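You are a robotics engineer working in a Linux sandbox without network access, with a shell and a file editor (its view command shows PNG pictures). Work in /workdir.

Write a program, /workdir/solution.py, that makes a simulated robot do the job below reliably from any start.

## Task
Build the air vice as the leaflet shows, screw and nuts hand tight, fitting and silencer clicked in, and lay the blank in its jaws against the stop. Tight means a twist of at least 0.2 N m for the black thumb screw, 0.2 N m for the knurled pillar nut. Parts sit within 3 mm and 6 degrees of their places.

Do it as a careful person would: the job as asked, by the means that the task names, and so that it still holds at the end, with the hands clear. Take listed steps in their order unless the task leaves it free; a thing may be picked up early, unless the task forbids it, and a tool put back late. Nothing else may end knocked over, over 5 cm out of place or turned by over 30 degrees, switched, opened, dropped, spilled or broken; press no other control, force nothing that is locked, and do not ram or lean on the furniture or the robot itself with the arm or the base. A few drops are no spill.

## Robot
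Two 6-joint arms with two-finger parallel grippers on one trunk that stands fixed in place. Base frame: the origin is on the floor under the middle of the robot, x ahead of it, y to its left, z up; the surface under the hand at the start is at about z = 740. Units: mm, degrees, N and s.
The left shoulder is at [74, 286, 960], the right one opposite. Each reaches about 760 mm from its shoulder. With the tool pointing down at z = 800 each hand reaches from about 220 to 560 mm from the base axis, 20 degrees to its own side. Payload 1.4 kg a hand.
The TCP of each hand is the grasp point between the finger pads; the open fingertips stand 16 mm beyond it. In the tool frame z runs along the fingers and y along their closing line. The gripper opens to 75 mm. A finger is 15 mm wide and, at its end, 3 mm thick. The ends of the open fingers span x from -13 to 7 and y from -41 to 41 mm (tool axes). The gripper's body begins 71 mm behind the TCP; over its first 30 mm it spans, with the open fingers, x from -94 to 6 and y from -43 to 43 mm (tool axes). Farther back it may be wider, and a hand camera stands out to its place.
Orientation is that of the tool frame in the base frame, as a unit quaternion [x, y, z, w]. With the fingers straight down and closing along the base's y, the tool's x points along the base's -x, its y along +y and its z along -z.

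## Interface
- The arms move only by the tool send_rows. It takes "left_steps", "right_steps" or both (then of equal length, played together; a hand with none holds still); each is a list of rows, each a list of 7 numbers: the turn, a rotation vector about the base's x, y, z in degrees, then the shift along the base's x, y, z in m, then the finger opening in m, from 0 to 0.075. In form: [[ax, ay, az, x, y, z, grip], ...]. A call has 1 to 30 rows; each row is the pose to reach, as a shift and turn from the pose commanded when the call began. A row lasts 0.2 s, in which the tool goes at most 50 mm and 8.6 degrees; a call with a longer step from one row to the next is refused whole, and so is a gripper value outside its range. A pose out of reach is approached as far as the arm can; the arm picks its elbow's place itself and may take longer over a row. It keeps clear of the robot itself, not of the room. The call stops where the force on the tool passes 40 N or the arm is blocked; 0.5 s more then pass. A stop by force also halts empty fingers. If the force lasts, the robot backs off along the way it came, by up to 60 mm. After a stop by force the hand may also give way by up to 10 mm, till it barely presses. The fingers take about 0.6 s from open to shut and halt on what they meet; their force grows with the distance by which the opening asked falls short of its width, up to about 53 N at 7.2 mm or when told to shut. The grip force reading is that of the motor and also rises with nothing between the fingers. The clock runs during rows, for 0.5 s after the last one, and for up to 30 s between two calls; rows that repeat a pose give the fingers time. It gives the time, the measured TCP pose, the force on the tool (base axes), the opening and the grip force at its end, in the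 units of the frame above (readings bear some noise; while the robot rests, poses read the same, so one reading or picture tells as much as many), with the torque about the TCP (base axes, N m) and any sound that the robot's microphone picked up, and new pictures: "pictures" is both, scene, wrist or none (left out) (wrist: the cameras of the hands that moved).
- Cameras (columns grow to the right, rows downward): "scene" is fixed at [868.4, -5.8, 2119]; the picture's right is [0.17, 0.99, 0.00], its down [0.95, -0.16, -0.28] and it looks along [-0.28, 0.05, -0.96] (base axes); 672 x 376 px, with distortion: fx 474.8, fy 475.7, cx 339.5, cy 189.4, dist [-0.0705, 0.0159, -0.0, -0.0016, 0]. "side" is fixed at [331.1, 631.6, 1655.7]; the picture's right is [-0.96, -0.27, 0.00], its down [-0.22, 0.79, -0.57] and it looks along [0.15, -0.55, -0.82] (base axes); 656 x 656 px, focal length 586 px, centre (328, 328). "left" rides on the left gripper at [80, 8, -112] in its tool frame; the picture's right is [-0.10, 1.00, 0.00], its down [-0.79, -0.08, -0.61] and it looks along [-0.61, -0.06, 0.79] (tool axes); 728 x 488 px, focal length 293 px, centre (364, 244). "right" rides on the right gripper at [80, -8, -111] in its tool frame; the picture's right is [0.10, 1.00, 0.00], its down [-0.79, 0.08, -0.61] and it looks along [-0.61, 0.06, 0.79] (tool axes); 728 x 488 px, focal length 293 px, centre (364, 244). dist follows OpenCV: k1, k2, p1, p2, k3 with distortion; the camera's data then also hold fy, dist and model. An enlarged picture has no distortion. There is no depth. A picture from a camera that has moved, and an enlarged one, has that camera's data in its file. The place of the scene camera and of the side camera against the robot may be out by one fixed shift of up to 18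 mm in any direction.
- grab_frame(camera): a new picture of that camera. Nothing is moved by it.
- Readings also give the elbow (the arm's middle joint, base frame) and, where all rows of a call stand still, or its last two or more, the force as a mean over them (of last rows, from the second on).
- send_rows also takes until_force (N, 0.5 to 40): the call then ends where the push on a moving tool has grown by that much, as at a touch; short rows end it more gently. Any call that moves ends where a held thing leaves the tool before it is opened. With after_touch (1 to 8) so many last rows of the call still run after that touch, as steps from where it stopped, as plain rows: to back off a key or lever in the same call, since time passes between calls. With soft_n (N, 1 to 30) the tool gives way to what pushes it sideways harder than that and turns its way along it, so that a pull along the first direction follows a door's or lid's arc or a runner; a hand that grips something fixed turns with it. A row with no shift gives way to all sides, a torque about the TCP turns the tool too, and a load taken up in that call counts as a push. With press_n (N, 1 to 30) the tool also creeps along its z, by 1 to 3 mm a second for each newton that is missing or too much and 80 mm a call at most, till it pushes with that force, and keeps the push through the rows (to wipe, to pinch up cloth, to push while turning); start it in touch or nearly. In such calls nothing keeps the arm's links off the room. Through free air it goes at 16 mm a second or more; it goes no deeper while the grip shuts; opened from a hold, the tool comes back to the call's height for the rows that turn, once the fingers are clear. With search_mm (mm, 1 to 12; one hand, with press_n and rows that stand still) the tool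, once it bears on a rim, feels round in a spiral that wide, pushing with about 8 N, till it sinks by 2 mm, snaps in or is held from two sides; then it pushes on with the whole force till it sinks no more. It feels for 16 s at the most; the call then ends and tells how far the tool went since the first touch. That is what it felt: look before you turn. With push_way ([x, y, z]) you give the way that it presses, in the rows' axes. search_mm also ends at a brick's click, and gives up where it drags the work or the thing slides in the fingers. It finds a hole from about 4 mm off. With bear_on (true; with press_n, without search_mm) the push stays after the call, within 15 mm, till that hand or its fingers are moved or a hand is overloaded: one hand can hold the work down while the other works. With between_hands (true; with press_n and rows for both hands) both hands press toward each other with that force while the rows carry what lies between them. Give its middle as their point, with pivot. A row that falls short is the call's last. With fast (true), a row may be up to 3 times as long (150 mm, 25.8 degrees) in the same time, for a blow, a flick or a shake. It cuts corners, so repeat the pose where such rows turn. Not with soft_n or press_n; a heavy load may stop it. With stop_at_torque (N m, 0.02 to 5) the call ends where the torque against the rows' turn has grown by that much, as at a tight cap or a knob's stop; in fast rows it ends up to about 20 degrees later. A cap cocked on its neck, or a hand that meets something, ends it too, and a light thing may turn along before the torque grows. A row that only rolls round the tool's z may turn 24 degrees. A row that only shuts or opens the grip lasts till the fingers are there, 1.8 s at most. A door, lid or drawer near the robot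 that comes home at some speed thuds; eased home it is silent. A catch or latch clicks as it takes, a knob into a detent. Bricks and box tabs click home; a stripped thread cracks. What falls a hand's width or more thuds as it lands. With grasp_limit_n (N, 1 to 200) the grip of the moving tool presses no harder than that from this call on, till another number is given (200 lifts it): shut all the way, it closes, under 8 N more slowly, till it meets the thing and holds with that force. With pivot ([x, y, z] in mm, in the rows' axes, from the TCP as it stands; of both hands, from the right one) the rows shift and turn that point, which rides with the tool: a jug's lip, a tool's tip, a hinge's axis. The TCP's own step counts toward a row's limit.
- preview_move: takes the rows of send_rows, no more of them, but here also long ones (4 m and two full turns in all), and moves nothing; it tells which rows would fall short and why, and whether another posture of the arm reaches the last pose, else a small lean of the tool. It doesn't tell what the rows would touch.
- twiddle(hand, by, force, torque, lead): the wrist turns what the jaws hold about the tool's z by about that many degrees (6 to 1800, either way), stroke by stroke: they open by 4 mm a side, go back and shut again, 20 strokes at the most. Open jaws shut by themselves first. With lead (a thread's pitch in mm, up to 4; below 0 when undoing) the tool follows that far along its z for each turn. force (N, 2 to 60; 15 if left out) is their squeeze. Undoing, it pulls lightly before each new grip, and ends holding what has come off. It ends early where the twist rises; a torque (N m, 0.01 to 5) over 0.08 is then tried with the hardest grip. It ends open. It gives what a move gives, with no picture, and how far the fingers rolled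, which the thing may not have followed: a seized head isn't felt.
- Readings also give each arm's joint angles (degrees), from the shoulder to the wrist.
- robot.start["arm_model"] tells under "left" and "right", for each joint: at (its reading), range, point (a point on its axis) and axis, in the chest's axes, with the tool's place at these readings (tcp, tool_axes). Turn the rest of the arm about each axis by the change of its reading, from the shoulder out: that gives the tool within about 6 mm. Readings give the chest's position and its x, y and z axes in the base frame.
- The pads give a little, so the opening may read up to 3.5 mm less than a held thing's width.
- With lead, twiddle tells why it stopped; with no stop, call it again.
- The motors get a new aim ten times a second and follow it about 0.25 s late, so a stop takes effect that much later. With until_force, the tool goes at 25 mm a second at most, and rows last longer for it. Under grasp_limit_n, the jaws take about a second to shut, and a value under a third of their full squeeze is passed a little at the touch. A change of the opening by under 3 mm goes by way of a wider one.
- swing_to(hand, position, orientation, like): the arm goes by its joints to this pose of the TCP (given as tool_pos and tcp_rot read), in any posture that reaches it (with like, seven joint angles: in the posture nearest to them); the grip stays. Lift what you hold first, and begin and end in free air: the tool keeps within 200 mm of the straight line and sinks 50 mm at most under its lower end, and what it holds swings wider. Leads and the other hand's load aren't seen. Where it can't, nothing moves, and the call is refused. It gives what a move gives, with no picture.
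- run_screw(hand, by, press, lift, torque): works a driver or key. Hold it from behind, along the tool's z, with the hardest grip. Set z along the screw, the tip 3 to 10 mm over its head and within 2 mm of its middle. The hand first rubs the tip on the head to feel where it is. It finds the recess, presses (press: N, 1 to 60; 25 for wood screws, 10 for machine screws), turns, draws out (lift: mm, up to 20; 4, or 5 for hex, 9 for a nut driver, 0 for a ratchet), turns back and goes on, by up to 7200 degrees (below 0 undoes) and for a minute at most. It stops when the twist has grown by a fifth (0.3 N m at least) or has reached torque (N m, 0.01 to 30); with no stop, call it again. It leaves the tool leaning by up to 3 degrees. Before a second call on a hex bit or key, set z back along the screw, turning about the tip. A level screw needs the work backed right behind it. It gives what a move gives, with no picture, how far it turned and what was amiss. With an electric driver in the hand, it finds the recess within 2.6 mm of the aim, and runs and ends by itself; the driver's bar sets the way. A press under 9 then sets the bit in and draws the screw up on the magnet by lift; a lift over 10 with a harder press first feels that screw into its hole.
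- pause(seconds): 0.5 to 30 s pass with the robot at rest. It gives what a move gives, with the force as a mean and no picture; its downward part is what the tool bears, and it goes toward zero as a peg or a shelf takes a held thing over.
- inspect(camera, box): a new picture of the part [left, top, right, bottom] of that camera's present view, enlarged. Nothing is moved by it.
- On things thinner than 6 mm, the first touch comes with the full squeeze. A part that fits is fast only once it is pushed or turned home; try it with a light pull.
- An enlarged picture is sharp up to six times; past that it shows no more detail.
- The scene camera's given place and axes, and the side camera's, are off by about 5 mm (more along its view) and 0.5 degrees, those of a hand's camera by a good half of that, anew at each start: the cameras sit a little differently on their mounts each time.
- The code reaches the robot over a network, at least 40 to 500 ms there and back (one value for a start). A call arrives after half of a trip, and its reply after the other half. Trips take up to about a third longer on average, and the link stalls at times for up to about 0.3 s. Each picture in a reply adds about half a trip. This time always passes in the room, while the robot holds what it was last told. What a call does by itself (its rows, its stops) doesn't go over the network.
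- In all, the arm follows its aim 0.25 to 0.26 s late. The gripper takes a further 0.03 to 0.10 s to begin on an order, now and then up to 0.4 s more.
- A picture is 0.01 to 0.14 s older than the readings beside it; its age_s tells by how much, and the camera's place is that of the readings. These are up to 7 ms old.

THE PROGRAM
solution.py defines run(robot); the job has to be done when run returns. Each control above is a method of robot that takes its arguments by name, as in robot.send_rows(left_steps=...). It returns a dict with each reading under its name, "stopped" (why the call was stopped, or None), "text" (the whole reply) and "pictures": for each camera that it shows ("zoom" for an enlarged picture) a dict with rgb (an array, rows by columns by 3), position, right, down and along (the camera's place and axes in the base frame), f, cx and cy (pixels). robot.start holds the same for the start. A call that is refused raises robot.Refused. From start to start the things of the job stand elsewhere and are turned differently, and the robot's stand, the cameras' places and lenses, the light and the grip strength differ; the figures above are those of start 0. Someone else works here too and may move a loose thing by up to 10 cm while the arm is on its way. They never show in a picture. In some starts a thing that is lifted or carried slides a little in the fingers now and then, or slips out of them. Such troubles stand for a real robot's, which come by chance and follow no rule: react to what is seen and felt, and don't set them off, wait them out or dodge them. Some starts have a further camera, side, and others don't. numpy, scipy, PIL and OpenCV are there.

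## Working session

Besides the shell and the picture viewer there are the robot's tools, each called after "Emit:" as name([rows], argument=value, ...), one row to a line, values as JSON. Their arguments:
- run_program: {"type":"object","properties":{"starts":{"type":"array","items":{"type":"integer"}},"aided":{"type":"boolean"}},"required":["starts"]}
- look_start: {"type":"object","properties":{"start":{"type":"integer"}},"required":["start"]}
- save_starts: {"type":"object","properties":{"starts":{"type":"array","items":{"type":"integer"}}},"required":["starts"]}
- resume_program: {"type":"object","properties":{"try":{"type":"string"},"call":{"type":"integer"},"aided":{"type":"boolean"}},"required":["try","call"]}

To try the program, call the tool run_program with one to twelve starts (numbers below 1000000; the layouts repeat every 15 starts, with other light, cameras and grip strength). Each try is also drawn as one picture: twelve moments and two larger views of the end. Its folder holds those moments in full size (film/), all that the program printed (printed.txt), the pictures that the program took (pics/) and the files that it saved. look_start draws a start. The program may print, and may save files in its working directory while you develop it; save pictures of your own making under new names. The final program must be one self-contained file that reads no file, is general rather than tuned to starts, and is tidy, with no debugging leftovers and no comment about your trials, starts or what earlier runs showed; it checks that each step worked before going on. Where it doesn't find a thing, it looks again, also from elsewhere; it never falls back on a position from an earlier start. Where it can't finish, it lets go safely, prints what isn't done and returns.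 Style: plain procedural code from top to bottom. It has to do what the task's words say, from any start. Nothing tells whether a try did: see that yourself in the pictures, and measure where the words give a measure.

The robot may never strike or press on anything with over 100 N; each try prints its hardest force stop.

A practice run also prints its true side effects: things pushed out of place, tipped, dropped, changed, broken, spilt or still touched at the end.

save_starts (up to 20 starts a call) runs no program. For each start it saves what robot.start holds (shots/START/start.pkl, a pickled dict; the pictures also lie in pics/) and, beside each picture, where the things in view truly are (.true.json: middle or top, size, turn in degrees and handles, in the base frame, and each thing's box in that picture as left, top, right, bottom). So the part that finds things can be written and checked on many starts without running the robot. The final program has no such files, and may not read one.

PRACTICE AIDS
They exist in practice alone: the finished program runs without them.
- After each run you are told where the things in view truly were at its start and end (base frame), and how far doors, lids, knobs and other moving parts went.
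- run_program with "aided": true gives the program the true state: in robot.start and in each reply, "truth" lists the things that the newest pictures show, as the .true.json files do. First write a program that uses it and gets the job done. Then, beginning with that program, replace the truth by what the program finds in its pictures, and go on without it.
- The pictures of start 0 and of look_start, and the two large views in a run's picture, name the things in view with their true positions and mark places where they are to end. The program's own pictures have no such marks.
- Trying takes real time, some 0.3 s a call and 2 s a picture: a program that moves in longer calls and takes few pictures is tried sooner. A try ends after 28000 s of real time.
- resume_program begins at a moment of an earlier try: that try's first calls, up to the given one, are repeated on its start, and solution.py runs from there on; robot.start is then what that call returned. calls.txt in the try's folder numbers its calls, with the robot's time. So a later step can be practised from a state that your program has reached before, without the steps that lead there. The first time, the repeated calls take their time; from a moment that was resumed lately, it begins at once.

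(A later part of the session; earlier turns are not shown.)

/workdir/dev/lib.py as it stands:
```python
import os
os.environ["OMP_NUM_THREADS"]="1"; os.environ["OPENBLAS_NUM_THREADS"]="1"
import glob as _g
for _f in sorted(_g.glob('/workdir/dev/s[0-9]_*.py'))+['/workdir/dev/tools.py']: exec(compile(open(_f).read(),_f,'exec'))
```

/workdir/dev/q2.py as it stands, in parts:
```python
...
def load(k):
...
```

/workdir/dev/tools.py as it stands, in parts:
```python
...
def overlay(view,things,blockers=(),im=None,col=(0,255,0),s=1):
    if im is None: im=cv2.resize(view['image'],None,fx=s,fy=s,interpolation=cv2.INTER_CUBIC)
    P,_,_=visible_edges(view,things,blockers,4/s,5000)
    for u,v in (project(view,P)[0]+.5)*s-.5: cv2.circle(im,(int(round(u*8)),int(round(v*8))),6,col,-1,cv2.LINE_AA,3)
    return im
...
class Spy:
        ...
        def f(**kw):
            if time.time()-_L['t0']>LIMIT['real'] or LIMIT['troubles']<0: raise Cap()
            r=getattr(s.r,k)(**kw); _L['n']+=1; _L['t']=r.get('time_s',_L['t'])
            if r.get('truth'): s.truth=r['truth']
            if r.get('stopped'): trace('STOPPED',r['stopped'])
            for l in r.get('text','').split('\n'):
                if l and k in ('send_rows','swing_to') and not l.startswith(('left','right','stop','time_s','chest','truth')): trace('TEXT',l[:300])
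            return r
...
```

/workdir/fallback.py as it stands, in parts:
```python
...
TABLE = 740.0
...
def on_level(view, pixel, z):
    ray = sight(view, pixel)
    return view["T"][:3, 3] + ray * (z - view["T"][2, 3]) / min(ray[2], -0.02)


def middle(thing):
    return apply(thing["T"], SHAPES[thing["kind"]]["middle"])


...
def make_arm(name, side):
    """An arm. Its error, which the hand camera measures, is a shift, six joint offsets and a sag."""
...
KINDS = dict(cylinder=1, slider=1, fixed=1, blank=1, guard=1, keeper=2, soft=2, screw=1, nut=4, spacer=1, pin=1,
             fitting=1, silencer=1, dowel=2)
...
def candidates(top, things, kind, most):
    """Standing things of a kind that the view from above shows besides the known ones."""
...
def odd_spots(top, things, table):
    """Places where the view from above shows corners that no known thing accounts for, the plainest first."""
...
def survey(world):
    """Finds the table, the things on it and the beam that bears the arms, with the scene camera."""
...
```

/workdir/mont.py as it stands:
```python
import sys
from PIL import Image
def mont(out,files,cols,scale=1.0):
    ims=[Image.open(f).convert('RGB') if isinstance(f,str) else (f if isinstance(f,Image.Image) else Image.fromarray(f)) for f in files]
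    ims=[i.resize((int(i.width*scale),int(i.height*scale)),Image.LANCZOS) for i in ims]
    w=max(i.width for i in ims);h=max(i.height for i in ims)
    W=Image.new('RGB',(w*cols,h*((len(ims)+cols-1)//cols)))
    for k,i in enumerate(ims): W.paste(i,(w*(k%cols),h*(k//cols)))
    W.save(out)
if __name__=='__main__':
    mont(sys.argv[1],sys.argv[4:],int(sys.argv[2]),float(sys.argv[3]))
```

```bash
cd /workdir; cp solution.py fallback.py; cat dev/s5_find.py
```

```text
# ---------------------------------------------------------------- finding things

def overhead(views, area, scale=1.6):
    """Joins views from one place into one that looks straight down on area (x0, x1, y0, y1).

    The first view is the widest, and the others take over its brightness.
    """
    eye = views[0]["T"][:3, 3]
    size = np.array([area[3] - area[2], area[1] - area[0]]) * scale // 2 * 2
    top = dict(T=pose(rz(90) @ DOWN, eye), f=scale * (eye[2] - TABLE), size=size.astype(int), cache={},
               c=np.array([area[3] - eye[1], area[1] - eye[0]]) * scale)
    total, weights = 0, 0
    for i, view in enumerate(views):
        to, of = (np.array([[v["f"], 0, v["c"][0]], [0, v["f"], v["c"][1]], [0, 0, 1]]) @ v["T"][:3, :3].T
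                  for v in (top, view))
        ramp = np.minimum(*np.meshgrid(*(np.minimum(np.arange(n), np.arange(n)[::-1]) for n in view["size"])))
        layers = np.dstack([view["image"], np.minimum(ramp, 25)]).astype(np.uint8)
        layers = cv2.warpPerspective(layers, to @ np.linalg.inv(of), top["size"])
        image, weight = layers[..., :3].astype(np.float32), layers[..., 3:].astype(np.float32)
        if i == 0:
            wide, total, weights = image, image * 0.5, np.full_like(weight, 0.5)
        both = (weight[::8, ::8, 0] > 0) & (wide[::8, ::8, 1] > 0)
        if i and both.any():
            total += image * np.median((wide[::8, ::8][both] + 1) / (image[::8, ::8][both] + 1), axis=0) * weight
            weights += weight
    top["image"] = np.clip(total / weights, 0, 255).astype(np.uint8)
    return top


# Colours are logarithms of red / green, green / blue and green, less the table's: (mean, tolerance).
STEEL, BLACK = ((-0.23, -0.29, 0.5), (0.08, 0.1, 0.6)), ((-0.23, -0.31, -0.5), (0.08, 0.1, 0.45))
TINTS = dict(base=((-0.33, -0.42, 0), (0.12, 0.12, 0.5)), rack=((-0.03, 0.01, 0.22), (0.08, 0.12, 0.14)),
             fixed=BLACK, screw=BLACK, slider=((0.8, -0.1, -0.5), (0.35, 0.25, 0.9)),
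             keeper=((-0.1, 0.4, 0.5), (0.16, 0.45, 0.7)), guard=((-0.05, 0.85, 0.4), (0.13, 0.3, 0.6)),
             pin=((0.4, 0.3, 0), (0.15, 0.3, 0.6)), fitting=((-0.8, -0.85, -0.2), (0.35, 0.35, 1.1)),
             silencer=((0.1, 0.55, -0.1), (0.12, 0.25, 0.7)), table=((0, 0, 0), (0.08, 0.12, 0.8)))
KINDS = dict(cylinder=1, slider=1, fixed=1, blank=1, guard=1, keeper=2, soft=2, screw=1, nut=4, spacer=1, pin=1,
             fitting=1, silencer=1, dowel=2)
SINKS = dict(pin=12, dowel=12, screw=12, silencer=8, fitting=8)  # into the rack's holes
LOOK_ALIKE = dict(base=[0, 180], rack=[0, 180], keeper=[0, 180], fixed=[0, 180], blank=[0, 90])


def tint_map(top, kind):
    """How well (0 to 1) each pixel of the halved view has the colour of that kind of thing."""
    if "colours" not in top["cache"]:
        colours = cv2.transform(np.log(halved(top, 1) + 3), np.array([[1.0, -1, 0], [0, 1, -1], [0, 1, 0]]))
        sample = colours[::4, ::4].reshape(-1, 3)
        wood = sample[(np.abs(sample[:, :2] - (0.28, 0.33)) < (0.14, 0.15)).all(1)]
        colours -= np.float32(np.median(wood, axis=0) if len(wood) else (0.27, 0.31, 4.8))
        sample = colours[::8, ::8]
        wood = np.float32((np.abs(sample) < (0.1, 0.15, 0.8)).all(2))
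        light = cv2.GaussianBlur(sample[..., 2] * wood, (0, 0), 14) / (cv2.GaussianBlur(wood, (0, 0), 14) + 1e-3)
        colours[..., 2] -= cv2.resize(light, colours.shape[1::-1])
        top["cache"]["colours"] = colours
    mean, tolerance = np.float32(TINTS.get(kind, STEEL))
    odd = cv2.transform(np.square((top["cache"]["colours"] - mean) / tolerance), np.ones((1, 3)))
    return np.exp(-0.5 * odd * np.sqrt(odd))


def paint(mask, pixels, value):
    cv2.fillConvexPoly(mask, cv2.convexHull(np.rint(pixels).clip(-9999, 9999).astype(np.int32)), value)
    return mask


def table_top(top):
    """Marks in the view where things on the table may show, and gives the table's corners."""
    wood = cv2.morphologyEx(np.uint8(tint_map(top, "table") > 0.3), cv2.MORPH_OPEN, np.ones((9, 9)))
    rim = max(cv2.findContours(wood, cv2.RETR_EXTERNAL, cv2.CHAIN_APPROX_SIMPLE)[0], key=cv2.contourArea)
    top["table"] = cv2.dilate(paint(0 * wood, rim, 1), np.ones((31, 31)))
    return np.array([on_level(top, 2.0 * pixel, TABLE) for pixel in cv2.convexHull(rim)[:, 0]])


def unexplained(top, things):
    """1 where the halved view shows none of the known things, or only the rack's board."""
    mask = cv2.erode(np.uint8(halved(top, 1)[..., 1] > 0), np.ones((7, 7)))
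    for thing in things:
        for piece in SHAPES[thing["kind"]]["pieces"][thing["kind"] == "rack":]:
            paint(mask, project(top, apply(thing["T"], piece))[0] / 2, 0)
    return mask


def rests(kind):
    """The poses in which a thing can lie on a level surface, the upright one first."""
    model = SHAPES[kind]
    volumes = [ConvexHull(piece).volume for piece in model["pieces"]]
    planes = ConvexHull(model["corners"] - np.average(model["centres"], 0, volumes)).equations
    ups = [UP]
    for plane in sorted(planes, key=lambda plane: abs(plane[2])):
        up = -plane[:3] if kind not in ROUND else np.array([np.hypot(*plane[:2]), 0, -plane[2]])
        if plane[3] > planes[planes[:, :3] @ plane[:3] > 0.7, 3].max() - 0.2 and max(ups @ up) < 0.97:
            ups.append(up)
    return [resting(kind, turn_onto(up + (1e-6, 0, 0), UP)) for up in ups]


def resting(kind, R):
    """The pose with that turn which puts a thing on z = 0, its middle over the origin."""
    model = SHAPES[kind]
    return pose(R, -np.r_[(R @ model["middle"])[:2], (model["corners"] @ R[2]).min()])


def stencil(kind, rest):
    """What shows of a thing from straight above: edge points, their directions, points just inside and outside."""
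    thing, eye = dict(kind=kind, T=rest), UP * 900
    points, directions, gaps = outline(thing, eye)
    shown = ~hidden(points, eye, [thing]) & (np.abs(directions[:, 2]) < 0.95)
    length = np.cumsum(gaps * shown)
    chosen = np.searchsorted(length, (np.arange(70) + 0.5) / 70 * length[-1])
    points, directions = points[chosen], directions[chosen]
    across = unit(np.cross(directions, UP)) * np.clip(SHAPES[kind]["radius"] / 20, 2.5, 5)
    beside = np.vstack([points + across, points - across])
    inside = hidden(eye + (beside - eye) * 1.2, eye, [thing])
    return points, directions, beside[inside][::2], beside[~inside][::2]


def sightings(top, tint, kind, rest, most):
    """The best places for a thing in that rest: score, pose about a point of it, that point's height and pixel."""
    points, directions, inside, outside = stencil(kind, rest)
    anchor, extent = points.mean(0), np.ptp(points[:, :2], axis=0)
    offsets, depth = np.vstack([points, inside, outside]) - anchor, top["T"][2, 3] - TABLE - anchor[2]
    maps = np.concatenate([edge_maps(top, 1), np.uint8(tint * 255)[None]]).ravel()
    likely = cv2.blur(tint, (int(0.5 * extent.min()) + 4,) * 2) * top["table"]
    stride = 1 if extent.max() < 40 else 2
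    pixels = np.argwhere(likely[::stride, ::stride] > (0.22 if extent.max() > 100 else 0.1))[:, ::-1] * stride
    parallax = np.rint(offsets[:, 2, None, None] / depth * (pixels - top["c"] / 2)).astype(np.int32)
    spots = (pixels + parallax) @ [1, tint.shape[1]]
    best, turns = np.zeros(len(pixels)), np.zeros(len(pixels))
    span = 45 if kind == "leaflet" else 0.1 if kind in ROUND and abs(rest[2, 2]) > 0.99 else 180
    for turn in np.arange(-span, span, np.clip(300 / extent.max(), 1.4, 15)):
        axes = rz(-turn) @ top["T"][:3, :2]
        along, channels = directions @ axes, np.full(len(offsets), 8)
        channels[:len(along)] = np.rint(np.arctan2(along[:, 0], -along[:, 1]) * 8 / np.pi) % 8
        at = np.rint(offsets @ axes * top["f"] / 2 / depth).astype(int) @ [1, tint.shape[1]] + channels * tint.size
        under = np.split(maps.take(at[:, None] + spots, mode="clip"), [len(points), len(points) + len(inside)])
        edges, within, beyond = (rows.sum(0, dtype=np.uint16) / (255 * max(len(rows), 1)) for rows in under)
        score = (edges + 0.05) * (within - 0.5 * beyond)
        turns[score > best] = turn
        best = np.maximum(best, score)
    found = []
    while len(found) < most and best.max(initial=0) > 0.03:
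        i = best.argmax()
        found.append((best[i], pose(rz(turns[i])) @ shifted(rest, -anchor), anchor[2], 2.0 * pixels[i]))
        best[np.linalg.norm(pixels - pixels[i], axis=1) < max(10, 0.25 * extent.min())] = 0
    return found


def levels(things, kind, T):
    """The heights at which a thing with its foot about there may stand."""
    found = {0}
    for rack in of_kind(things, "rack"):
        x, y, _ = apply(inv(rack["T"]), T[:3, 3])
        if abs(x) < 140 and abs(y) < 57:
            found = {RACK_TOP} | (found if abs(x) > 130 or abs(y) > 47 else set())
            for u, v, _, radius in RACK_HOLES if kind in SINKS else ():
                if np.hypot(x - u, y - v) < 6 and (radius > 5 or kind not in ("pin", "dowel")):
                    found = {RACK_TOP - SINKS[kind]}
    return found


def candidates(top, things, kind, most):
    """Standing things of a kind that the view from above shows besides the known ones."""
    tint = tint_map(top, kind)
    if kind not in ("rack", "slider", "fitting", "silencer"):
        light = top["cache"]["colours"][..., 2] > (-0.2 if kind in ("dowel", "pin") else -9)
        tint = np.maximum(tint, light * (tint_map(top, "table") < 0.1) * np.where(halved(top, 1)[..., 1] > 215, 0.7, 0.4))
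    tint = np.float32(tint * unexplained(top, things))
    poses = [resting(kind, ry(tilt)) for tilt in ((0, 180) if kind == "nut" else (0,))]
    seen = sorted((s for rest in poses for s in sightings(top, tint, kind, rest, most)), key=lambda s: -s[0])
    found = []
    for score, T, height, pixel in seen[:most + len(poses) - 1]:
        for level, turn in itertools.product((0, 4, 8, RACK_TOP), LOOK_ALIKE.get(kind, [0])):
            thing = dict(kind=kind, T=shifted(T, on_level(top, pixel, TABLE + level + height)), doubt=1.5)
            thing["T"] = about(rz(turn), middle(thing)) @ thing["T"]
            if level in levels(things, kind, thing["T"]):
                result = fit([thing], [top], things, spread((3, 3, 15 if kind == "base" else 0.3), (0.3, 0.3, 5)), middle(thing), 3)
                clear = (result["support"] + score) * min(1, result["count"] / 12) - 0.1 * (lean(T) > 1)
                found.append(dict(thing, T=result["X"] @ thing["T"], clear=clear))
    return found


def inside(points, thing, grown=0.0):
    """Which points lie within the thing."""
    planes = SHAPES[thing["kind"]]["planes"]
    return (planes[..., :3] @ apply(inv(thing["T"]), points).T + planes[..., 3:] < grown).all(1).any(0)


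def overlap(eye, one, other):
    """Whether two things that were seen from eye can only be two readings of the same thing."""
    def covered(a, b):
        points = apply(a["T"], SHAPES[a["kind"]]["corners"]) * 0.6 + 0.4 * middle(a)
        return hidden(eye + 1.2 * (points - eye), eye, [b]).mean() + 2 * inside(points, b).mean()
    return max(covered(one, other), covered(other, one)) > 0.45


def find(top, things, wanted, least, ghosts=()):
    """Adds to things the clearest sightings of the wanted kinds, up to their numbers. Ghosts are sightings known to be false."""
    found, taken = [], list(ghosts)
    for kind, number in wanted.items():
        if len(of_kind(things, kind)) < number:
            found += candidates(top, things, kind, number + 2)
    for thing in sorted(found, key=lambda thing: -thing["clear"]):
        if (thing["clear"] > least and len(of_kind(things, thing["kind"])) < wanted[thing["kind"]]
                and not any(overlap(top["T"][:3, 3], thing, other) for other in taken)):
            things.append(thing)
            taken.append(thing)


def odd_spots(top, things, table):
    """Places where the view from above shows corners that no known thing accounts for, the plainest first."""
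    image = cv2.GaussianBlur(np.log(halved(top, 1) + 25), (0, 0), 0.8)
    mask = cv2.erode(paint(np.zeros(image.shape[:2], np.uint8), project(top, table)[0] / 2, 1), np.ones((9, 33)))
    mask &= cv2.erode(unexplained(top, of_kind(things, "leaflet")), np.ones((15, 15)))
    for pixel in project(top, visible_edges(top, things, [], 2.0, 99999)[0])[0] / 2:
        cv2.circle(mask, np.rint(pixel).astype(int), 3, 0, -1)
    gx, gy = (np.tanh(2 * cv2.Sobel(image, -1, *way)) * mask[..., None] for way in ((1, 0), (0, 1)))
    xx, yy, xy = (cv2.GaussianBlur(g.mean(2), (0, 0), 7) for g in (gx * gx, gy * gy, gx * gy))
    odd, spots = xx + yy - np.hypot(xx - yy, 2 * xy), []
    while odd.max() > 0.1 and len(spots) < 8:
        blobs = cv2.connectedComponents(np.uint8(odd > 0.35 * odd.max()))[1]
        blob = blobs == blobs.flat[odd.argmax()]
        spots.append(2.0 * np.argwhere(blob).mean(0)[::-1])
        odd[cv2.dilate(np.uint8(blob), np.ones((15, 15))) > 0] = 0
    return spots


def of_kind(things, kind):
    return [thing for thing in things if thing["kind"] == kind]
```

View /workdir/runs/057_start122/film.png

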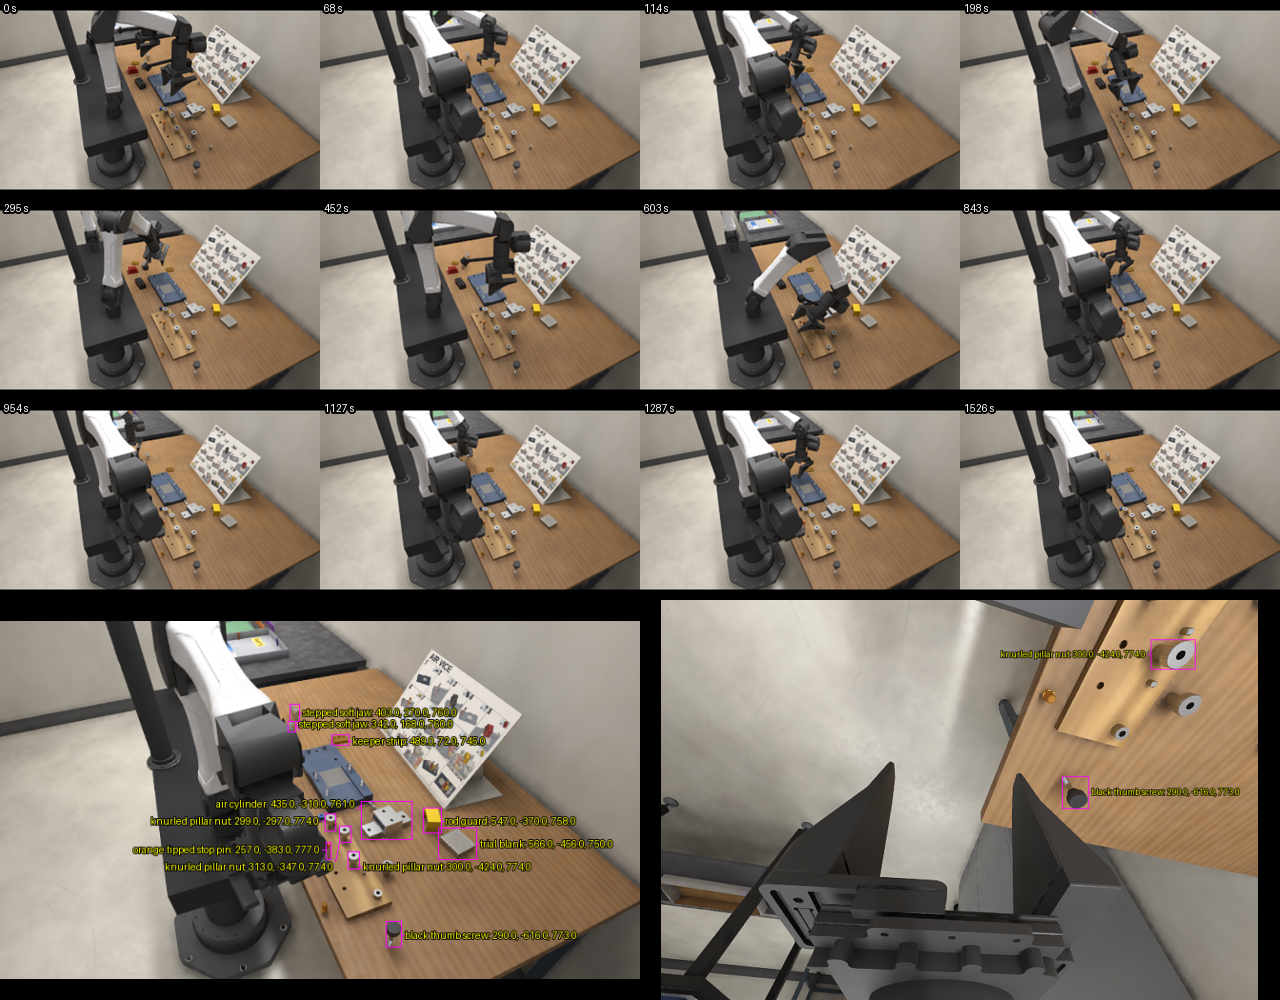

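```bash
cd /workdir; cat dev/s7_look.py
```

```text
# ---------------------------------------------------------------- looking

DIM, FAINT, PLAIN = 0.5, 0.58, 0.7  # shares of a thing's edges that a picture bears out


def hand_shapes(arm):
    T, (swing, shoulder, elbow) = hand(arm), arm.angles[:3]
    upper = pose(rz(swing), arm.shoulder + arm.error[:3]) @ pose(ry(shoulder), (OFFSET, 0, 0))
    return [dict(kind="finger", T=T @ pose(p=(0, arm.opening / 2, 0)), grown=1.0),
            dict(kind="thumb", T=T @ pose(p=(0, -arm.opening / 2, 0)), grown=1.0), dict(kind="palm", T=T),
            dict(kind="limb", T=upper), dict(kind="limb", T=upper @ pose(ry(elbow - CROOK), UP * UPPER_ARM))]


def solids(world, *without):
    """Everything that can hide something else."""
    found = list(world.things)
    for arm in world.arms:
        found += hand_shapes(arm) if not arm.parked else []
        if arm.held:
            arm.held["T"] = hand(arm) @ arm.held["in_hand"]
            found.append(arm.held)
    return [solid for solid in found if not any(solid is other for other in without)]


def pixels_in(picture, view, points):
    """Where points show in a camera's whole picture, distortion and all."""
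    offsets = project(view, points)[0] - view["c"]
    k1, k2 = picture["dist"][:2] if picture.get("dist") is not None else (0, 0)
    r2 = np.minimum(np.square(offsets / view["f"]).sum(1, keepdims=True), 1.5)
    return view["c"] + offsets * (1 + k1 * r2 + k2 * r2 ** 2)


def enlarged(world, camera, size, centre, zoom):
    half = size / zoom / 2
    centre = np.clip(centre, half, size - half)
    box = np.rint(np.r_[centre - half, centre + half]).astype(int).tolist()
    return world.robot.inspect(camera=camera, box=box)["pictures"]["zoom"]


def camera_view(world, camera, T, points=None, most=6.0):
    """A new view from a camera at pose T, enlarged to the points if there are any."""
    if points is None:
        picture = world.robot.grab_frame(camera=camera)["pictures"][camera]
    else:
        picture = world.robot.start["pictures"][camera]
        whole = dict(make_view(picture), T=T)
        at = pixels_in(picture, whole, points).clip(0, whole["size"])
        zoom = np.clip((whole["size"] / (np.ptp(at, axis=0) + 1)).min(), 1.2, most)
        picture = enlarged(world, camera, whole["size"], (at.min(0) + at.max(0)) / 2, zoom)
    return dict(make_view(picture), T=T)


def hand_view(world, arm, points=None):
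    return camera_view(world, arm.name, hand(arm) @ arm.camera, points, 2.6)


def around(thing, margin):
    """The corners of a box around a thing."""
    corners = apply(thing["T"], SHAPES[thing["kind"]]["corners"])
    return np.array(list(itertools.product(*zip(corners.min(0) - margin, corners.max(0) + margin))))


def mount_camera(world, arm):
    """Finds how the hand camera sits on the hand, from how it sees the open fingers."""
    view = make_view(world.robot.start["pictures"][arm.name], inv(tool_pose(arm, arm.angles)[0]))
    fingers = [dict(kind=kind, T=pose(p=(0, side * OPEN / 2, 0))) for kind, side in (("finger", 1), ("thumb", -1))]
    result = search(fingers, [view], [], spread(3, 0.3), view["T"][:3, 3], 12, 0)
    arm.camera = inv(result["X"]) @ view["T"] if result["support"] > 0.5 else view["T"]


def vice(world):
    return [world.base] + [thing for thing in world.things if thing.get("home")]


def follow_vice(world):
    """Notes how the vice has slid on the table, from a new view of the scene camera, which it gives."""
    view = camera_view(world, "scene", world.cameras["scene"], around(world.base, 25))
    parts = vice(world)
    result = search(parts, [view], solids(world, *parts), spread((4, 4, 0.01), (0.01, 0.01, 1)), middle(world.base), 4)
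    trace("vice", result["support"], result["count"], pose_twist(result["X"], middle(world.base)) * DEG)
    if result["support"] < 0.45 - 20 / (result["count"] + 1):
        raise Trouble("the vice is not where it was")
    for thing in parts if result["support"] * result["count"] > 120 else ():
        thing["T"] = result["X"] @ thing["T"]
    return view


def take_bearings(world, arm, views):
    """Corrects the arm's error, and the views, by where they show the vice. Tells whether they do."""
    arm.local, before = np.eye(4), hand(arm)
    T, J = hand(arm), tool_pose(arm, arm.angles)[1]
    H = np.c_[np.eye(6, 3), J, J @ sag(arm.angles)]
    noise = spread(0.7, 0.15) * max(stretch(arm.angles), 1) ** 3 + 0.15 ** 2 * np.outer(J[:, 0], J[:, 0])
    prior = H @ arm.doubt @ H.T + 4 * noise
    for view in views:
        view["T"] = T @ arm.camera
    tries = 48 if np.trace(prior[3:, 3:]) > np.radians(1.5) ** 2 else 4
    result = search(vice(world), views, solids(world, *vice(world)), prior, T[:3, 3], tries)
    seen = result["support"] > 0.5 and result["count"] > 60
    if seen:
        twist = pose_twist(inv(result["X"]), T[:3, 3])
        gain = arm.doubt @ H.T @ np.linalg.inv(H @ arm.doubt @ H.T + noise + np.linalg.pinv(result["known"]))
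        arm.error = arm.error + gain @ twist
        arm.doubt = 1.03 * (arm.doubt - gain @ H @ arm.doubt)
    arm.local = (inv(result["X"]) @ T if seen else before) @ inv(hand(arm))
    for view in views:
        view["T"] = hand(arm) @ arm.camera
    trace("bearings", arm.name, result["support"], result["count"], pose_twist(inv(result["X"]), T[:3, 3]) * DEG, arm.error)
    return seen


def find_vice(world, arm, *views):
    """Notes where the vice is and where the hand is against it. Gives the scene camera's view of it."""
    view = follow_vice(world)
    if not take_bearings(world, arm, [hand_view(world, arm), *views]):
        raise Trouble("the %s hand's camera does not find the vice" % arm.name)
    return view


def use(world, arm):
    for other in world.arms:
        if other is not arm:
            park(world, other)


def outlooks(world, arm, centre, distances, spots):
    """Tool poses in free air from which the hand camera has centre at one of the spots of its picture."""
    poses = []
    for turn, tilt, distance, spot in itertools.product(range(-90, 91, 30), (-30, -10, 10, 35), distances, spots):
        R = rz(bearing(arm, centre) + turn) @ ry(-tilt) @ DOWN
        poses.append(pose(R, centre - R @ apply(arm.camera, distance * unit(np.r_[spot, 1]))))
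    poses = np.array(poses)
    clear = lift_needed(widened(height_map(world), 30), poses, hand_points(OPEN, OPEN)) < -35
    return poses[clear & (readings_for(arm, poses)[1] > 8)]


def calibrate(world, arm):
    """Measures the arm's error by looking at the base from the postures that tell most about it."""
    use(world, arm)
    centre, seen = middle(world.base), 0
    poses = outlooks(world, arm, centre, (260, 340, 420), ((0, 0), (-0.4, 0), (0.4, 0), (0, -0.4), (0, 0.4)))
    choices = [(T, np.c_[np.eye(6, 3), tool_pose(arm, angles)[1], np.zeros(6)] / max(stretch(angles), 1) ** 1.5)
               for T, angles in zip(poses, reaching(arm, poses))]
    for _ in range(min(10, len(choices))):
        gains = [np.linalg.det(H @ arm.doubt @ H.T + spread(1, 0.2)) for _, H in choices]
        near = [np.linalg.norm(T[:3, 3] - centre) for T, _ in choices]
        travel(world, arm, choices.pop(np.argmax(gains / np.power(near, 2)) if seen else np.argmin(near))[0])
        seen += take_bearings(world, arm, [hand_view(world, arm, around(world.base, 10 if seen > 2 else 50))])
        if seen == 5:
            return
    raise Trouble("the %s hand's camera does not find the base" % arm.name)


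def viewpoints(world, centre):
    """Takes a hand camera close to a point, from one side and then from another. Yields its arm at each."""
    arm = min(world.arms, key=lambda arm: abs(np.linalg.norm(centre - arm.shoulder) - 450) + 40 * arm.parked)
    use(world, arm)
    poses = outlooks(world, arm, centre, (210, 260, 330, 420), ((0, -0.45), (0, 0)))
    eyes = (poses @ arm.camera)[:, :3, 3] - centre
    costs = np.linalg.norm(eyes, axis=1) / 300 - np.minimum(unit(eyes)[:, 2], 0.92)
    for _ in poses[:2]:
        travel(world, arm, poses[costs.argmin()], OPEN)
        yield arm
        costs = costs + 3 * np.maximum(unit(eyes) @ unit(eyes[costs.argmin()]), 0.72)


def clash(thing, other):
    """The share of a thing that would lie in the solid of another."""
    model = SHAPES[thing["kind"]]
    body = apply(thing["T"], np.vstack([0.6 * piece + 0.4 * centre for piece, centre in zip(model["pieces"], model["centres"])]))
    within, local = inside(body, other, -1), apply(inv(other["T"]), body)
    for x, y, _, radius in SHAPES[other["kind"]]["holes"]:
        within &= np.linalg.norm(local[:, :2] - (x, y), axis=1) > radius + 1
    return within.mean()


def discount(view, thing, things):
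    """Weakens a known thing's edges in the view's coarse maps."""
    X = search([thing], [view], things, spread(2, 0.5), middle(thing), 1)["X"]
    weights = np.ones(edge_maps(view, 2).shape[1:], np.float32)
    for pixel in project(view, apply(X, visible_edges(view, [thing], things, 4.0, 9999)[0]))[0] / 4:
        cv2.circle(weights, np.rint(pixel).astype(int), 3, 0.2, -1)
    edge_maps(view, 2)[:] = edge_maps(view, 2) * weights


def identify(views, things, kinds, centre):
    """The thing of those kinds that the views show best near centre, in whatever pose, besides the known things."""
    grid, guesses = np.mgrid[-24:25:1.5, -24:25:1.5, -21:22:3].reshape(3, -1).T + centre, []
    for thing in things:
        if np.linalg.norm(middle(thing) - centre) < SHAPES[thing["kind"]]["radius"] + 40:
            grid = grid[~inside(grid, thing, -1) | (grid[:, 2] == grid[:, 2].max())]
            for view in views:
                discount(view, thing, things)
    shifts = [np.rint((project(view, grid)[0] - project(view, centre)[0]) / 4 + 45).clip(0, 90).astype(int) for view in views]
    for kind in kinds:
        tilts = [resting(kind, ry(tilt)) for tilt in range(0, 181, 15)] if kind in ROUND else rests(kind)
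        for rest in tilts:
            for turn in range(0, 360, 360 if kind in ROUND and abs(rest[2, 2]) > 0.99 else 12):
                thing = dict(kind=kind, T=pose(rz(turn)) @ rest)
                scores = -1.0 * (grid[:, 2] < TABLE + middle(thing)[2] - 6)
                thing["T"] = shifted(thing["T"], centre - middle(thing))
                for view, shift in zip(views, shifts):
                    match = edge_scores(view, *visible_edges(view, [thing], [], 6.0, 80)[:2], 2, 45)
                    scores += (0.2 * match + cv2.dilate(match, np.ones((5, 5))))[shift[:, 1], shift[:, 0]]
                guesses.append((scores.max(), dict(thing, T=shifted(thing["T"], grid[scores.argmax()] - centre))))
    found = []
    for score, thing in sorted(guesses, key=lambda guess: -guess[0])[:14]:
        slips = [search([thing], [view], things, spread(2.5, 0.01), middle(thing), 1)["X"] for view in views]
        agreeing = [dict(view, T=inv(X) @ view["T"]) for view, X in zip(views, slips)]
        thing["T"] = fit([thing], agreeing, things, spread(3, 8), middle(thing), 2.5, most=200)["X"] @ thing["T"]
        fits = [fit([thing], [view], things, spread(1.5, 1), middle(thing), 1.5, most=200) for view in agreeing]
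        thing["T"] = shifted(thing["T"], np.mean([pose_twist(X, middle(thing))[:3] for X in slips], axis=0))
        whole = [len(visible_edges(view, [thing], [], most=200)[0]) for view in views]
        clear = np.mean([f["support"] * min(1, f["count"] / max(0.5 * count, 60)) for f, count in zip(fits, whole)])
        found.append(dict(thing, clear=clear - 0.6 * sum(clash(thing, other) for other in things), doubt=1.5))
    return max(found, key=lambda thing: thing["clear"])


def examine(world, centre, kinds):
    """Looks closely at a place. Gives the thing of those kinds that shows best there."""
    box = centre + (30 + max(SHAPES[kind]["radius"] for kind in kinds)) * np.vstack([np.eye(3), -np.eye(3)])
    views = [hand_view(world, arm, box) for arm in viewpoints(world, centre)]
    if not views:
        return dict(clear=0)
    thing = identify(views, world.things, kinds, centre)
    trace("examine", kinds, centre.round(), thing["kind"], thing["clear"], middle(thing).round(), lean(thing["T"]))
    for view in views:
        trace_view("examine", view, [thing], world.things)
    axis, ray, floors = thing["T"][:3, 2], sum(unit(view["T"][:3, 3] - centre) for view in views), (0, RACK_TOP)
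    if abs(axis[2]) > 0.996:
        thing["T"] = about(turn_onto(axis, UP * np.sign(axis[2])), middle(thing)) @ thing["T"]
        floors = levels(world.things, thing["kind"], thing["T"])
    gap = min((around(thing, 0)[0, 2] - TABLE - floor for floor in floors), key=abs)
    return dict(thing, T=shifted(thing["T"], -ray / ray[2] * gap * (abs(gap) < 6)))


def missing(world):
    return [kind for kind, number in KINDS.items() if len(of_kind(world.things, kind)) < number]


def seek(world):
    """Examines the odd spots of the view from above while parts are missing, those last that have shown little before.

    A faint sighting counts only when no other spot shows that part better, and a dim one not at the first look.
    """
    heights, unsure = widened(height_map(world), 6).clip(TABLE, TABLE + 60), []
    tops = [(pixel, heights[cells(on_level(world.top, pixel, TABLE + 25))]) for pixel in odd_spots(world.top, world.things, world.table)]
    spots = [on_level(world.top, pixel, max(top + 5, TABLE + 18)) for pixel, top in tops]
    visits = [sum(np.linalg.norm(spot - other) < 15 for other in world.barren) for spot in spots]
    for i in np.argsort(visits, kind="stable"):
        if set(missing(world)) - {"spacer"}:
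            thing = examine(world, spots[i], missing(world))
            if thing["clear"] > (DIM if visits[i] else FAINT):
                (world.things if thing["clear"] > PLAIN else unsure).append(thing)
            if thing["clear"] < FAINT:
                world.barren.append(spots[i])
    for thing in sorted(unsure, key=lambda thing: -thing["clear"]):
        if thing["kind"] in missing(world) and sum(clash(thing, other) for other in world.things) < 0.3:
            world.things.append(thing)


def overview(world, camera, area, zoom):
    """A view from above on area (x0, x1, y0, y1), joined from enlarged pictures of a fixed camera."""
    picture = world.robot.grab_frame(camera=camera)["pictures"][camera]
    whole = make_view(picture)
    whole["T"] = world.cameras.setdefault(camera, whole["T"])
    spots = np.array(list(itertools.product(np.arange(*area[:2], 15), np.arange(*area[2:], 15), [TABLE + 10])))
    at = pixels_in(picture, whole, spots)
    at, tile, views = at[(at > 0).all(1) & (at < whole["size"]).all(1)], whole["size"] / zoom * 0.94, [whole]
    for v in np.arange(at[:, 1].min(initial=9999), at[:, 1].max(initial=0), tile[1]):
        row = at[np.abs(at[:, 1] - v - tile[1] / 2) <= tile[1] / 2 + 1, 0]
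        for u in np.arange(row.min(), row.max() + 0.1, tile[0]):
            views.append(dict(make_view(enlarged(world, camera, whole["size"], (u, v) + tile / 2, zoom)), T=whole["T"]))
    top = overhead(views, area)
    table_top(top)
    return top


def find_parts(world):
    """Adds the standing parts that the view from above shows and that aren't known yet."""
    for rounds, least in ((False, 0.95), (True, 1.1)):
        find(world.top, world.things, {kind: n for kind, n in KINDS.items() if (kind in ROUND) == rounds}, least, world.ghosts)


def survey(world):
    """Finds the table, the things on it and the beam that bears the arms, with the scene camera."""
    whole = make_view(world.robot.grab_frame(camera="scene")["pictures"]["scene"])
    world.table = table_top(overhead([whole], (100, 1100, -950, 950), 1.0))
    low, high = world.table.min(0), world.table.max(0)
    world.area = (low[0] - 25, low[0] + 540, max(low[1], -760), min(high[1], 760))
    world.top = top = overview(world, "scene", world.area, 4)
    find(top, world.things, dict(base=1), 0.6)
    if not world.things:
        raise Trouble("the base is not to be seen")
    world.base = base = world.things[0]
    base["T"] = fit([base], [top], [], spread(20, (0.01, 0.01, 1)), middle(base), 4)["X"] @ base["T"]
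    top["T"], world.cameras["scene"] = (shifted(T, UP * (TABLE - base["T"][2, 3])) for T in (top["T"], world.cameras["scene"]))
    base.update(T=pose(rz(heading(base["T"])), (*base["T"][:2, 3], TABLE)), doubt=0)
    beam = [dict(kind="beam", T=np.eye(4))]
    result = search(beam, [dict(whole, T=world.cameras["scene"])], [], spread((14, 14, 2.5), 0.5), middle(beam[0]), 12, 0)
    world.things += moved(beam, result["X"]) if result["support"] > 0.45 else beam
    find(top, world.things, dict(leaflet=1, rack=1), 0.5)
    find_parts(world)
    trace_view("survey", top, world.things)


def wake(world):
    """Clears the arms from the table, finds the things on it and calibrates the arms."""
    take(world, world.robot.start)
    for arm in world.arms:
        mount_camera(world, arm)
    for arm in world.arms:
        swing_aside(world, arm)
    survey(world)
    left, right = world.arms
    calibrate(world, right)
    left.error[:3], left.doubt[:3, :3] = right.error[:3], right.doubt[:3, :3] + np.eye(3) * 9
    calibrate(world, left)
    seek(world)
```

```bash
cd /workdir; cat dev/z1.py; cat dev/tools.py; head -30 runs/057_start122/calls.txt | cut -c1-150; ls runs/057_start122/pics | head -30
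```

```text
from lib import *
import re
from PIL import Image
def load_view(run,n,T):
    calls=[int(l.split()[0]) for l in open(f'../runs/{run}/calls.txt') if l.split()[-1] in ('inspect','grab_frame')]
    files=sorted(glob.glob(f'../runs/{run}/pics/*.png'),key=lambda f:int(os.path.basename(f).split('_')[0]))
    f=[files[calls.index(n)-len(calls)]]
    j=json.load(open(f[0][:-4]+'.json')); j['rgb']=np.array(Image.open(f[0]).convert('RGB'))
    return dict(make_view(j),T=T)
def state(run,n):
    cks=sorted(int(os.path.basename(f)[:-4]) for f in glob.glob(f'../runs/{run}/ck/[0-9]*.pkl'))
    return pickle.load(open(f'../runs/{run}/ck/{max(k for k in cks if k<=n)}.pkl','rb'))[0]
if __name__=='__main__':
  for run in sys.argv[1:]:
    for l in open(f'../runs/{run}/log.txt'):
        m=re.match(r'\[(\d+) .*?\] closely (\w+) (\S+) \d+ \[(.*?)\]',l)
        if not m: continue
        n=int(m[1]); w=state(run,n); arm=[a for a in w.arms if not a.parked][0]
        th=min(of_kind(w.things,m[2]),key=lambda t:np.linalg.norm(middle(t)-hand(arm)[:3,3]))
        v=load_view(run,n,hand(arm)@arm.camera)
        if v is None: continue
        r=search([th],[v],solids(w,th),spread((4,4,6),(.5,.5,2)),middle(th),16)
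        sd=np.sqrt(np.diag(np.linalg.inv(r['known']+np.linalg.inv(spread((4,4,6),(.5,.5,2))))))[2]
        print(run[-2:],n,arm.name[0],m[2][:5],'%.2f>%.2f'%(float(m[3]),r['support']),'z %.1f>%.1f(%.1f)'%(float(m[4].split()[2]),pose_twist(r['X'],middle(th))[2],sd),middle(th)[:2].round().astype(int),arm.angles[1:4].round().astype(int))
import pickle,sys,glob,json
sys.path.insert(0,'/workdir')
from mont import mont
np.set_printoptions(precision=2,suppress=True,linewidth=200)
def overlay(view,things,blockers=(),im=None,col=(0,255,0),s=1):
    if im is None: im=cv2.resize(view['image'],None,fx=s,fy=s,interpolation=cv2.INTER_CUBIC)
    P,_,_=visible_edges(view,things,blockers,4/s,5000)
    for u,v in (project(view,P)[0]+.5)*s-.5: cv2.circle(im,(int(round(u*8)),int(round(v*8))),6,col,-1,cv2.LINE_AA,3)
    return im
def truth(i):
    d={}
    for f in glob.glob(f'/workdir/shots/{i}/pics/*.true.json'):
        for t in json.load(open(f))['things']: d[(t['name'],tuple(t['centre']))]=t
    return [tthing(t) for t in d.values()]
KIND={'short dowel pin':'dowel','fixed jaw':'fixed','sliding jaw':'slider','keeper strip':'keeper','stepped soft jaw':'soft','air cylinder':'cylinder','rod guard':'guard','orange tipped stop pin':'pin','trial blank':'blank','black thumb screw':'screw','knurled pillar nut':'nut'}
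def tthing(t):
    k=KIND[t['name']]; R=rz(t['yaw'])
    return dict(kind=k,T=pose(R,np.array(t['centre'])-R@SHAPES[k]['middle']),tilt=t['tilt'])
def fit_dims(kind,obs,fixed=(),rounds=5,sig=1.5):
    # obs: list of dict(views,T,blockers,prior)
    f,d=PM[kind]; names=[n for n in d if n not in fixed]; d0=dict(d)
    for n in names: d[n]+=np.random.uniform(-.01,.01)
    for rd in range(rounds):
        SHAPES[kind]=f(**d); S0=SHAPES[kind]
        pert=[f(**{**d,n:d[n]+1e-5}) for n in names]
        n=len(names); A=np.zeros((n+6*len(obs),)*2); b=np.zeros(len(A)); rms=[]
        A[:n,:n]=np.eye(n)/sig**2; b[:n]=[(d0[k]-d[k])/sig**2 for k in names]
        for oi,o in enumerate(obs):
            sl=np.r_[np.arange(n),n+6*oi+np.arange(6)]; th=dict(kind=kind,T=o['T'])
            A[np.ix_(sl[n:],sl[n:])]+=np.linalg.inv(o.get('prior',spread(5,3)))*(30 if 'mean' in o else 1)
            if 'mean' in o: b[sl[n:]]-=30*np.linalg.inv(o['prior'])@pose_twist(o['T']@inv(o['mean']),o['mean'][:3,3])
            for v in o['views']:
                eye=v['T'][:3,3]; SHAPES[kind]=S0; P,D,_=outline(th,eye); dP=[]
                for S in pert: SHAPES[kind]=S; dP.append((outline(th,eye)[0]-P)/1e-5)
                SHAPES[kind]=S0
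                at,z=project(v,P); k=(z>20)&(at>5).all(1)&(at<v['size']-6).all(1)&~hidden(P,eye,[th]+o.get('blockers',[]))
                if k.sum()<5: continue
                P,D,z=P[k],D[k],z[k]; dP=np.array(dP)[:,k]; at,N=edge_normals(v,P,D)
                w=max(1.0,np.median(v['f']/z)*[1,.6,.35,.2,.1,.1,.1,.1][rd]); off,st=edges_across(v,at,N,min(2*w+1,9.9))
                W=st*np.exp(-.5*(off/w)**2); tot=W.sum(1); e=(W**2*off).sum(1)/((W**2).sum(1)+1e-12)
                push=(np.c_[N*v['f'],-((at-v['c'])*N).sum(1)]/z[:,None])@v['T'][:3,:3].T
                J=np.c_[(dP*push).sum(2).T,push,np.cross(P-o['T'][:3,3],push)]; tr=tot**2/(tot**2+.08)
                A[np.ix_(sl,sl)]+=J.T@(J*tr[:,None]); b[sl]+=J.T@(tr*e); rms.append((np.sqrt((tr*e*e).sum()/tr.sum()),tr.mean()))
        x=np.linalg.solve(A,b)
        for i,k in enumerate(names): d[k]+=x[i]
        for oi,o in enumerate(obs): o['T']=twist_pose(x[n+6*oi:n+6*oi+6],o['T'][:3,3])@o['T']
    SHAPES[kind]=f(**d); sd=np.sqrt(np.diag(np.linalg.inv(A)))
    print(kind,' '.join('%s=%.2f%s'%(k,d[k],'(%.1f)'%s if s>.1 else '') for k,s in zip(names,sd)),'| rms,found',np.mean(rms,0))
def save_dims(): json.dump({k:v[1] for k,v in PM.items()},open('/workdir/dev/dims.json','w'))
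def tool(r,h): return pose(Rotation.from_quat(r[h+'_tcp_rot']).as_matrix(),r[h+'_tool_pos'])
def rectify(v,T,ax,lim,at,s=5,g=10):
    # plane of frame T spanned by axes ax=(i,j); lim=(a0,a1,b0,b1); third coordinate = at
    a=np.arange(lim[0],lim[1],1/s); b=np.arange(lim[2],lim[3],1/s); P=np.full((len(b),len(a),3),float(at))
    P[...,ax[0]]=a[None]; P[...,ax[1]]=b[:,None]
    im=cv2.remap(v['image'],project(v,apply(T,P))[0].astype(np.float32),None,cv2.INTER_CUBIC); o=im.copy()
    for x in np.arange(np.ceil(lim[0]/g)*g,lim[1],g): u=int((x-lim[0])*s); cv2.line(o,(u,0),(u,len(b)),(255,255,0)); cv2.putText(im,'%g'%x,(u+1,10),0,.35,(255,255,255)); cv2.putText(o,'%g'%x,(u+1,10),0,.35,(255,255,255))
    for y in np.arange(np.ceil(lim[2]/g)*g,lim[3],g): u=int((y-lim[2])*s); cv2.line(o,(0,u),(len(a),u),(255,255,0)); cv2.putText(im,'%g'%y,(1,u-1),0,.35,(255,255,255)); cv2.putText(o,'%g'%y,(1,u-1),0,.35,(255,255,255))
    return cv2.addWeighted(im,.75,o,.25,0)
# ---- development tracing (not in the final program)
import time,os,copy
DEG=np.array([1,1,1,57.3,57.3,57.3]); _L={'n':0,'t':0,'pic':0,'t0':time.time()}
def trace(*a):
    if a[0]=='TROUBLE': LIMIT['troubles']-=1
    with open('log.txt','a') as f: print('[%d %.0fs %.0fr]'%(_L['n'],_L['t'],time.time()-_L['t0']),*[('%.2f'%x if isinstance(x,(float,np.floating)) else x) for x in a],file=f)
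def trace_view(name,view,things,blockers=()):
    os.makedirs('o',exist_ok=True); _L['pic']+=1
    cv2.imwrite('o/%04d_%d_%s.jpg'%(_L['n'],_L['pic'],name),(overlay(view,things,blockers) if things else view['image'])[...,::-1])
LIMIT=dict(real=3600,troubles=8)
class Cap(BaseException): pass
class Spy:
    def __init__(s,robot): s.r=robot; s.start=robot.start; s.Refused=robot.Refused; s.truth=None
    def __getattr__(s,k):
        def f(**kw):
            if time.time()-_L['t0']>LIMIT['real'] or LIMIT['troubles']<0: raise Cap()
            r=getattr(s.r,k)(**kw); _L['n']+=1; _L['t']=r.get('time_s',_L['t'])
            if r.get('truth'): s.truth=r['truth']
            if r.get('stopped'): trace('STOPPED',r['stopped'])
            for l in r.get('text','').split('\n'):
                if l and k in ('send_rows','swing_to') and not l.startswith(('left','right','stop','time_s','chest','truth')): trace('TEXT',l[:300])
            return r
        return f
def checkpoint(world,name,say=True):
    os.makedirs('ck',exist_ok=True)
    if not os.path.exists('ck/start.pkl'): pickle.dump(world.robot.start,open('ck/start.pkl','wb'))
    w=copy.copy(world); w.robot=None; w.grasps={}; w.top=None; pickle.dump((w,dict(_L)),open('ck/%d.pkl'%_L['n'],'wb'))
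    if say: trace('CHECKPOINT',name)
def restore(robot,path,n=None):
    if n is None: world,L,start=pickle.load(open(path,'rb'))
    else: (world,L),start=(pickle.load(open(f'/workdir/runs/{path}/ck/{k}.pkl','rb')) for k in (n,'start'))
    _L.update(n=L['n'],t=L['t']); world.robot=robot; robot.start=start; world.grasps={}; world.clicked=False; world.ghosts=getattr(world,"ghosts",[]); world.barren=getattr(world,"barren",[]); [vars(a).setdefault("failures",[]) for a in world.arms]
    if not of_kind(world.things,'beam'): world.things.append(dict(kind='beam',T=pose(p=(10.5,4,0))))
    return world
_drive=drive
def drive(world,*a,**k):
    r=_drive(world,*a,**k); checkpoint(world,'',False); return r
def true_of(world,name):
    t=world.robot.truth or []
    return [(x['centre'],x['yaw'],x['tilt']) for x in (t if isinstance(t,list) else t['things']) if name in x['name']]
1 2.5 s swing_to
2 4.2 s swing_to
3 4.3 s grab_frame
4 4.6 s grab_frame
5 4.8 s inspect
6 4.9 s inspect
7 5.1 s inspect
8 5.3 s inspect
9 5.4 s inspect
10 5.6 s inspect
11 5.8 s inspect
12 5.9 s inspect
13 6.1 s inspect
14 30.7 s send_rows
15 35.4 s send_rows
16 35.5 s inspect
17 40.4 s send_rows
18 40.5 s inspect
19 45.7 s send_rows
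20 45.8 s inspect
21 51.6 s send_rows
22 51.7 s inspect
23 56.2 s send_rows
24 56.4 s inspect
25 59.3 s send_rows
26 60.9 s swing_to
27 62.8 s send_rows
28 67.9 s send_rows
29 68.0 s inspect
30 73.0 s send_rows
000_left.json
000_left.png
000_right.json
000_right.png
000_scene.json
000_scene.png
000_side.json
000_side.png
003_scene.json
003_scene.png
004_scene.json
004_scene.png
005_zoom.json
005_zoom.png
006_zoom.json
006_zoom.png
007_zoom.json
007_zoom.png
008_zoom.json
008_zoom.png
009_zoom.json
009_zoom.png
010_zoom.json
010_zoom.png
011_zoom.json
011_zoom.png
012_zoom.json
012_zoom.png
013_zoom.json
013_zoom.png
```

```bash
cd /workdir/dev; cat > z5.py <<'E'
# replay the survey of a run from its saved pictures
from lib import *
import lib
from PIL import Image
def pic(f):
    j=json.load(open(f[:-4]+'.json')); j['rgb']=np.array(Image.open(f).convert('RGB')); return j
class Replay:
    def __init__(s,run,first=1):
        s.files=[f for f in sorted(glob.glob(f'../runs/{run}/pics/*.png'),key=lambda f:int(os.path.basename(f).split('_')[0])) if int(os.path.basename(f).split('_')[0])>=first]
    def grab_frame(s,camera): return dict(pictures={camera:pic(s.files.pop(0))})
    def inspect(s,camera,box): return dict(pictures={'zoom':pic(s.files.pop(0))})
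def surveyed(run):
    w=SimpleNamespace(robot=Replay(run),arms=[make_arm("left", 1), make_arm("right", -1)],things=[],ghosts=[],barren=[],cameras={},grasps={},clicked=False)
    survey(w); return w
if __name__=='__main__':
    for run in sys.argv[1:]:
        w=surveyed(run)
        for t in w.things: print(t['kind'],middle(t).round(),round(t.get('clear',0),2))
        cv2.imwrite('../v/s.png',overlay(w.top,w.things)[...,::-1])
        for c in candidates(w.top,[t for t in w.things if t['kind'] not in KINDS],'fixed',5): print('  cand',middle(c).round(),round(c['clear'],2))
        print([on_level(w.top,p,TABLE+18).round() for p in odd_spots(w.top,w.things,w.table)])
E
python3 z5.py 057_start122
```

```text
base [ 371. -104.  766.] 1.22
beam [ 28.  -6. 879.] 0
leaflet [ 727. -149.  880.] 1.32
rack [ 272. -408.  754.] 0.69
blank [ 553. -458.  749.] 1.56
guard [ 534. -373.  758.] 1.52
cylinder [ 421. -313.  761.] 1.24
soft [386. 262. 760.] 1.18
keeper [473.  66. 745.] 1.13
fitting [ 277. -261.  753.] 1.38
screw [ 278. -618.  773.] 1.38
pin [ 244. -385.  777.] 1.3
nut [ 286. -300.  774.] 1.3
dowel [ 388. -553.  755.] 1.27
spacer [ 300. -520.  763.] 1.26
nut [ 352. -467.  758.] 1.26
nut [ 300. -350.  774.] 1.23
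nut [ 287. -426.  774.] 1.23
dowel [ 569. -142.  755.] 1.16
silencer [ 187. -503.  756.] 1.12
  cand [ 206. -297.  756.] 0.36
  cand [ 205. -297.  756.] 0.31
  cand [250. 267. 756.] 0.34
  cand [250. 267. 756.] 0.36
  cand [ 201. -212.  756.] 0.41
  cand [ 201. -212.  756.] 0.43
  cand [293.  85. 756.] 0.37
  cand [293.  84. 756.] 0.36
  cand [246. 282. 756.] 0.34
  cand [246. 282. 756.] 0.34
[array([319., 197., 758.]), array([266., -99., 758.]), array([296., 269., 758.]), array([ 286., -438.,  758.]), array([ 248., -183.,  758.]), array([ 196., -420.,  758.]), array([ 297., -366.,  758.]), array([ 181., -523.,  758.])]
```

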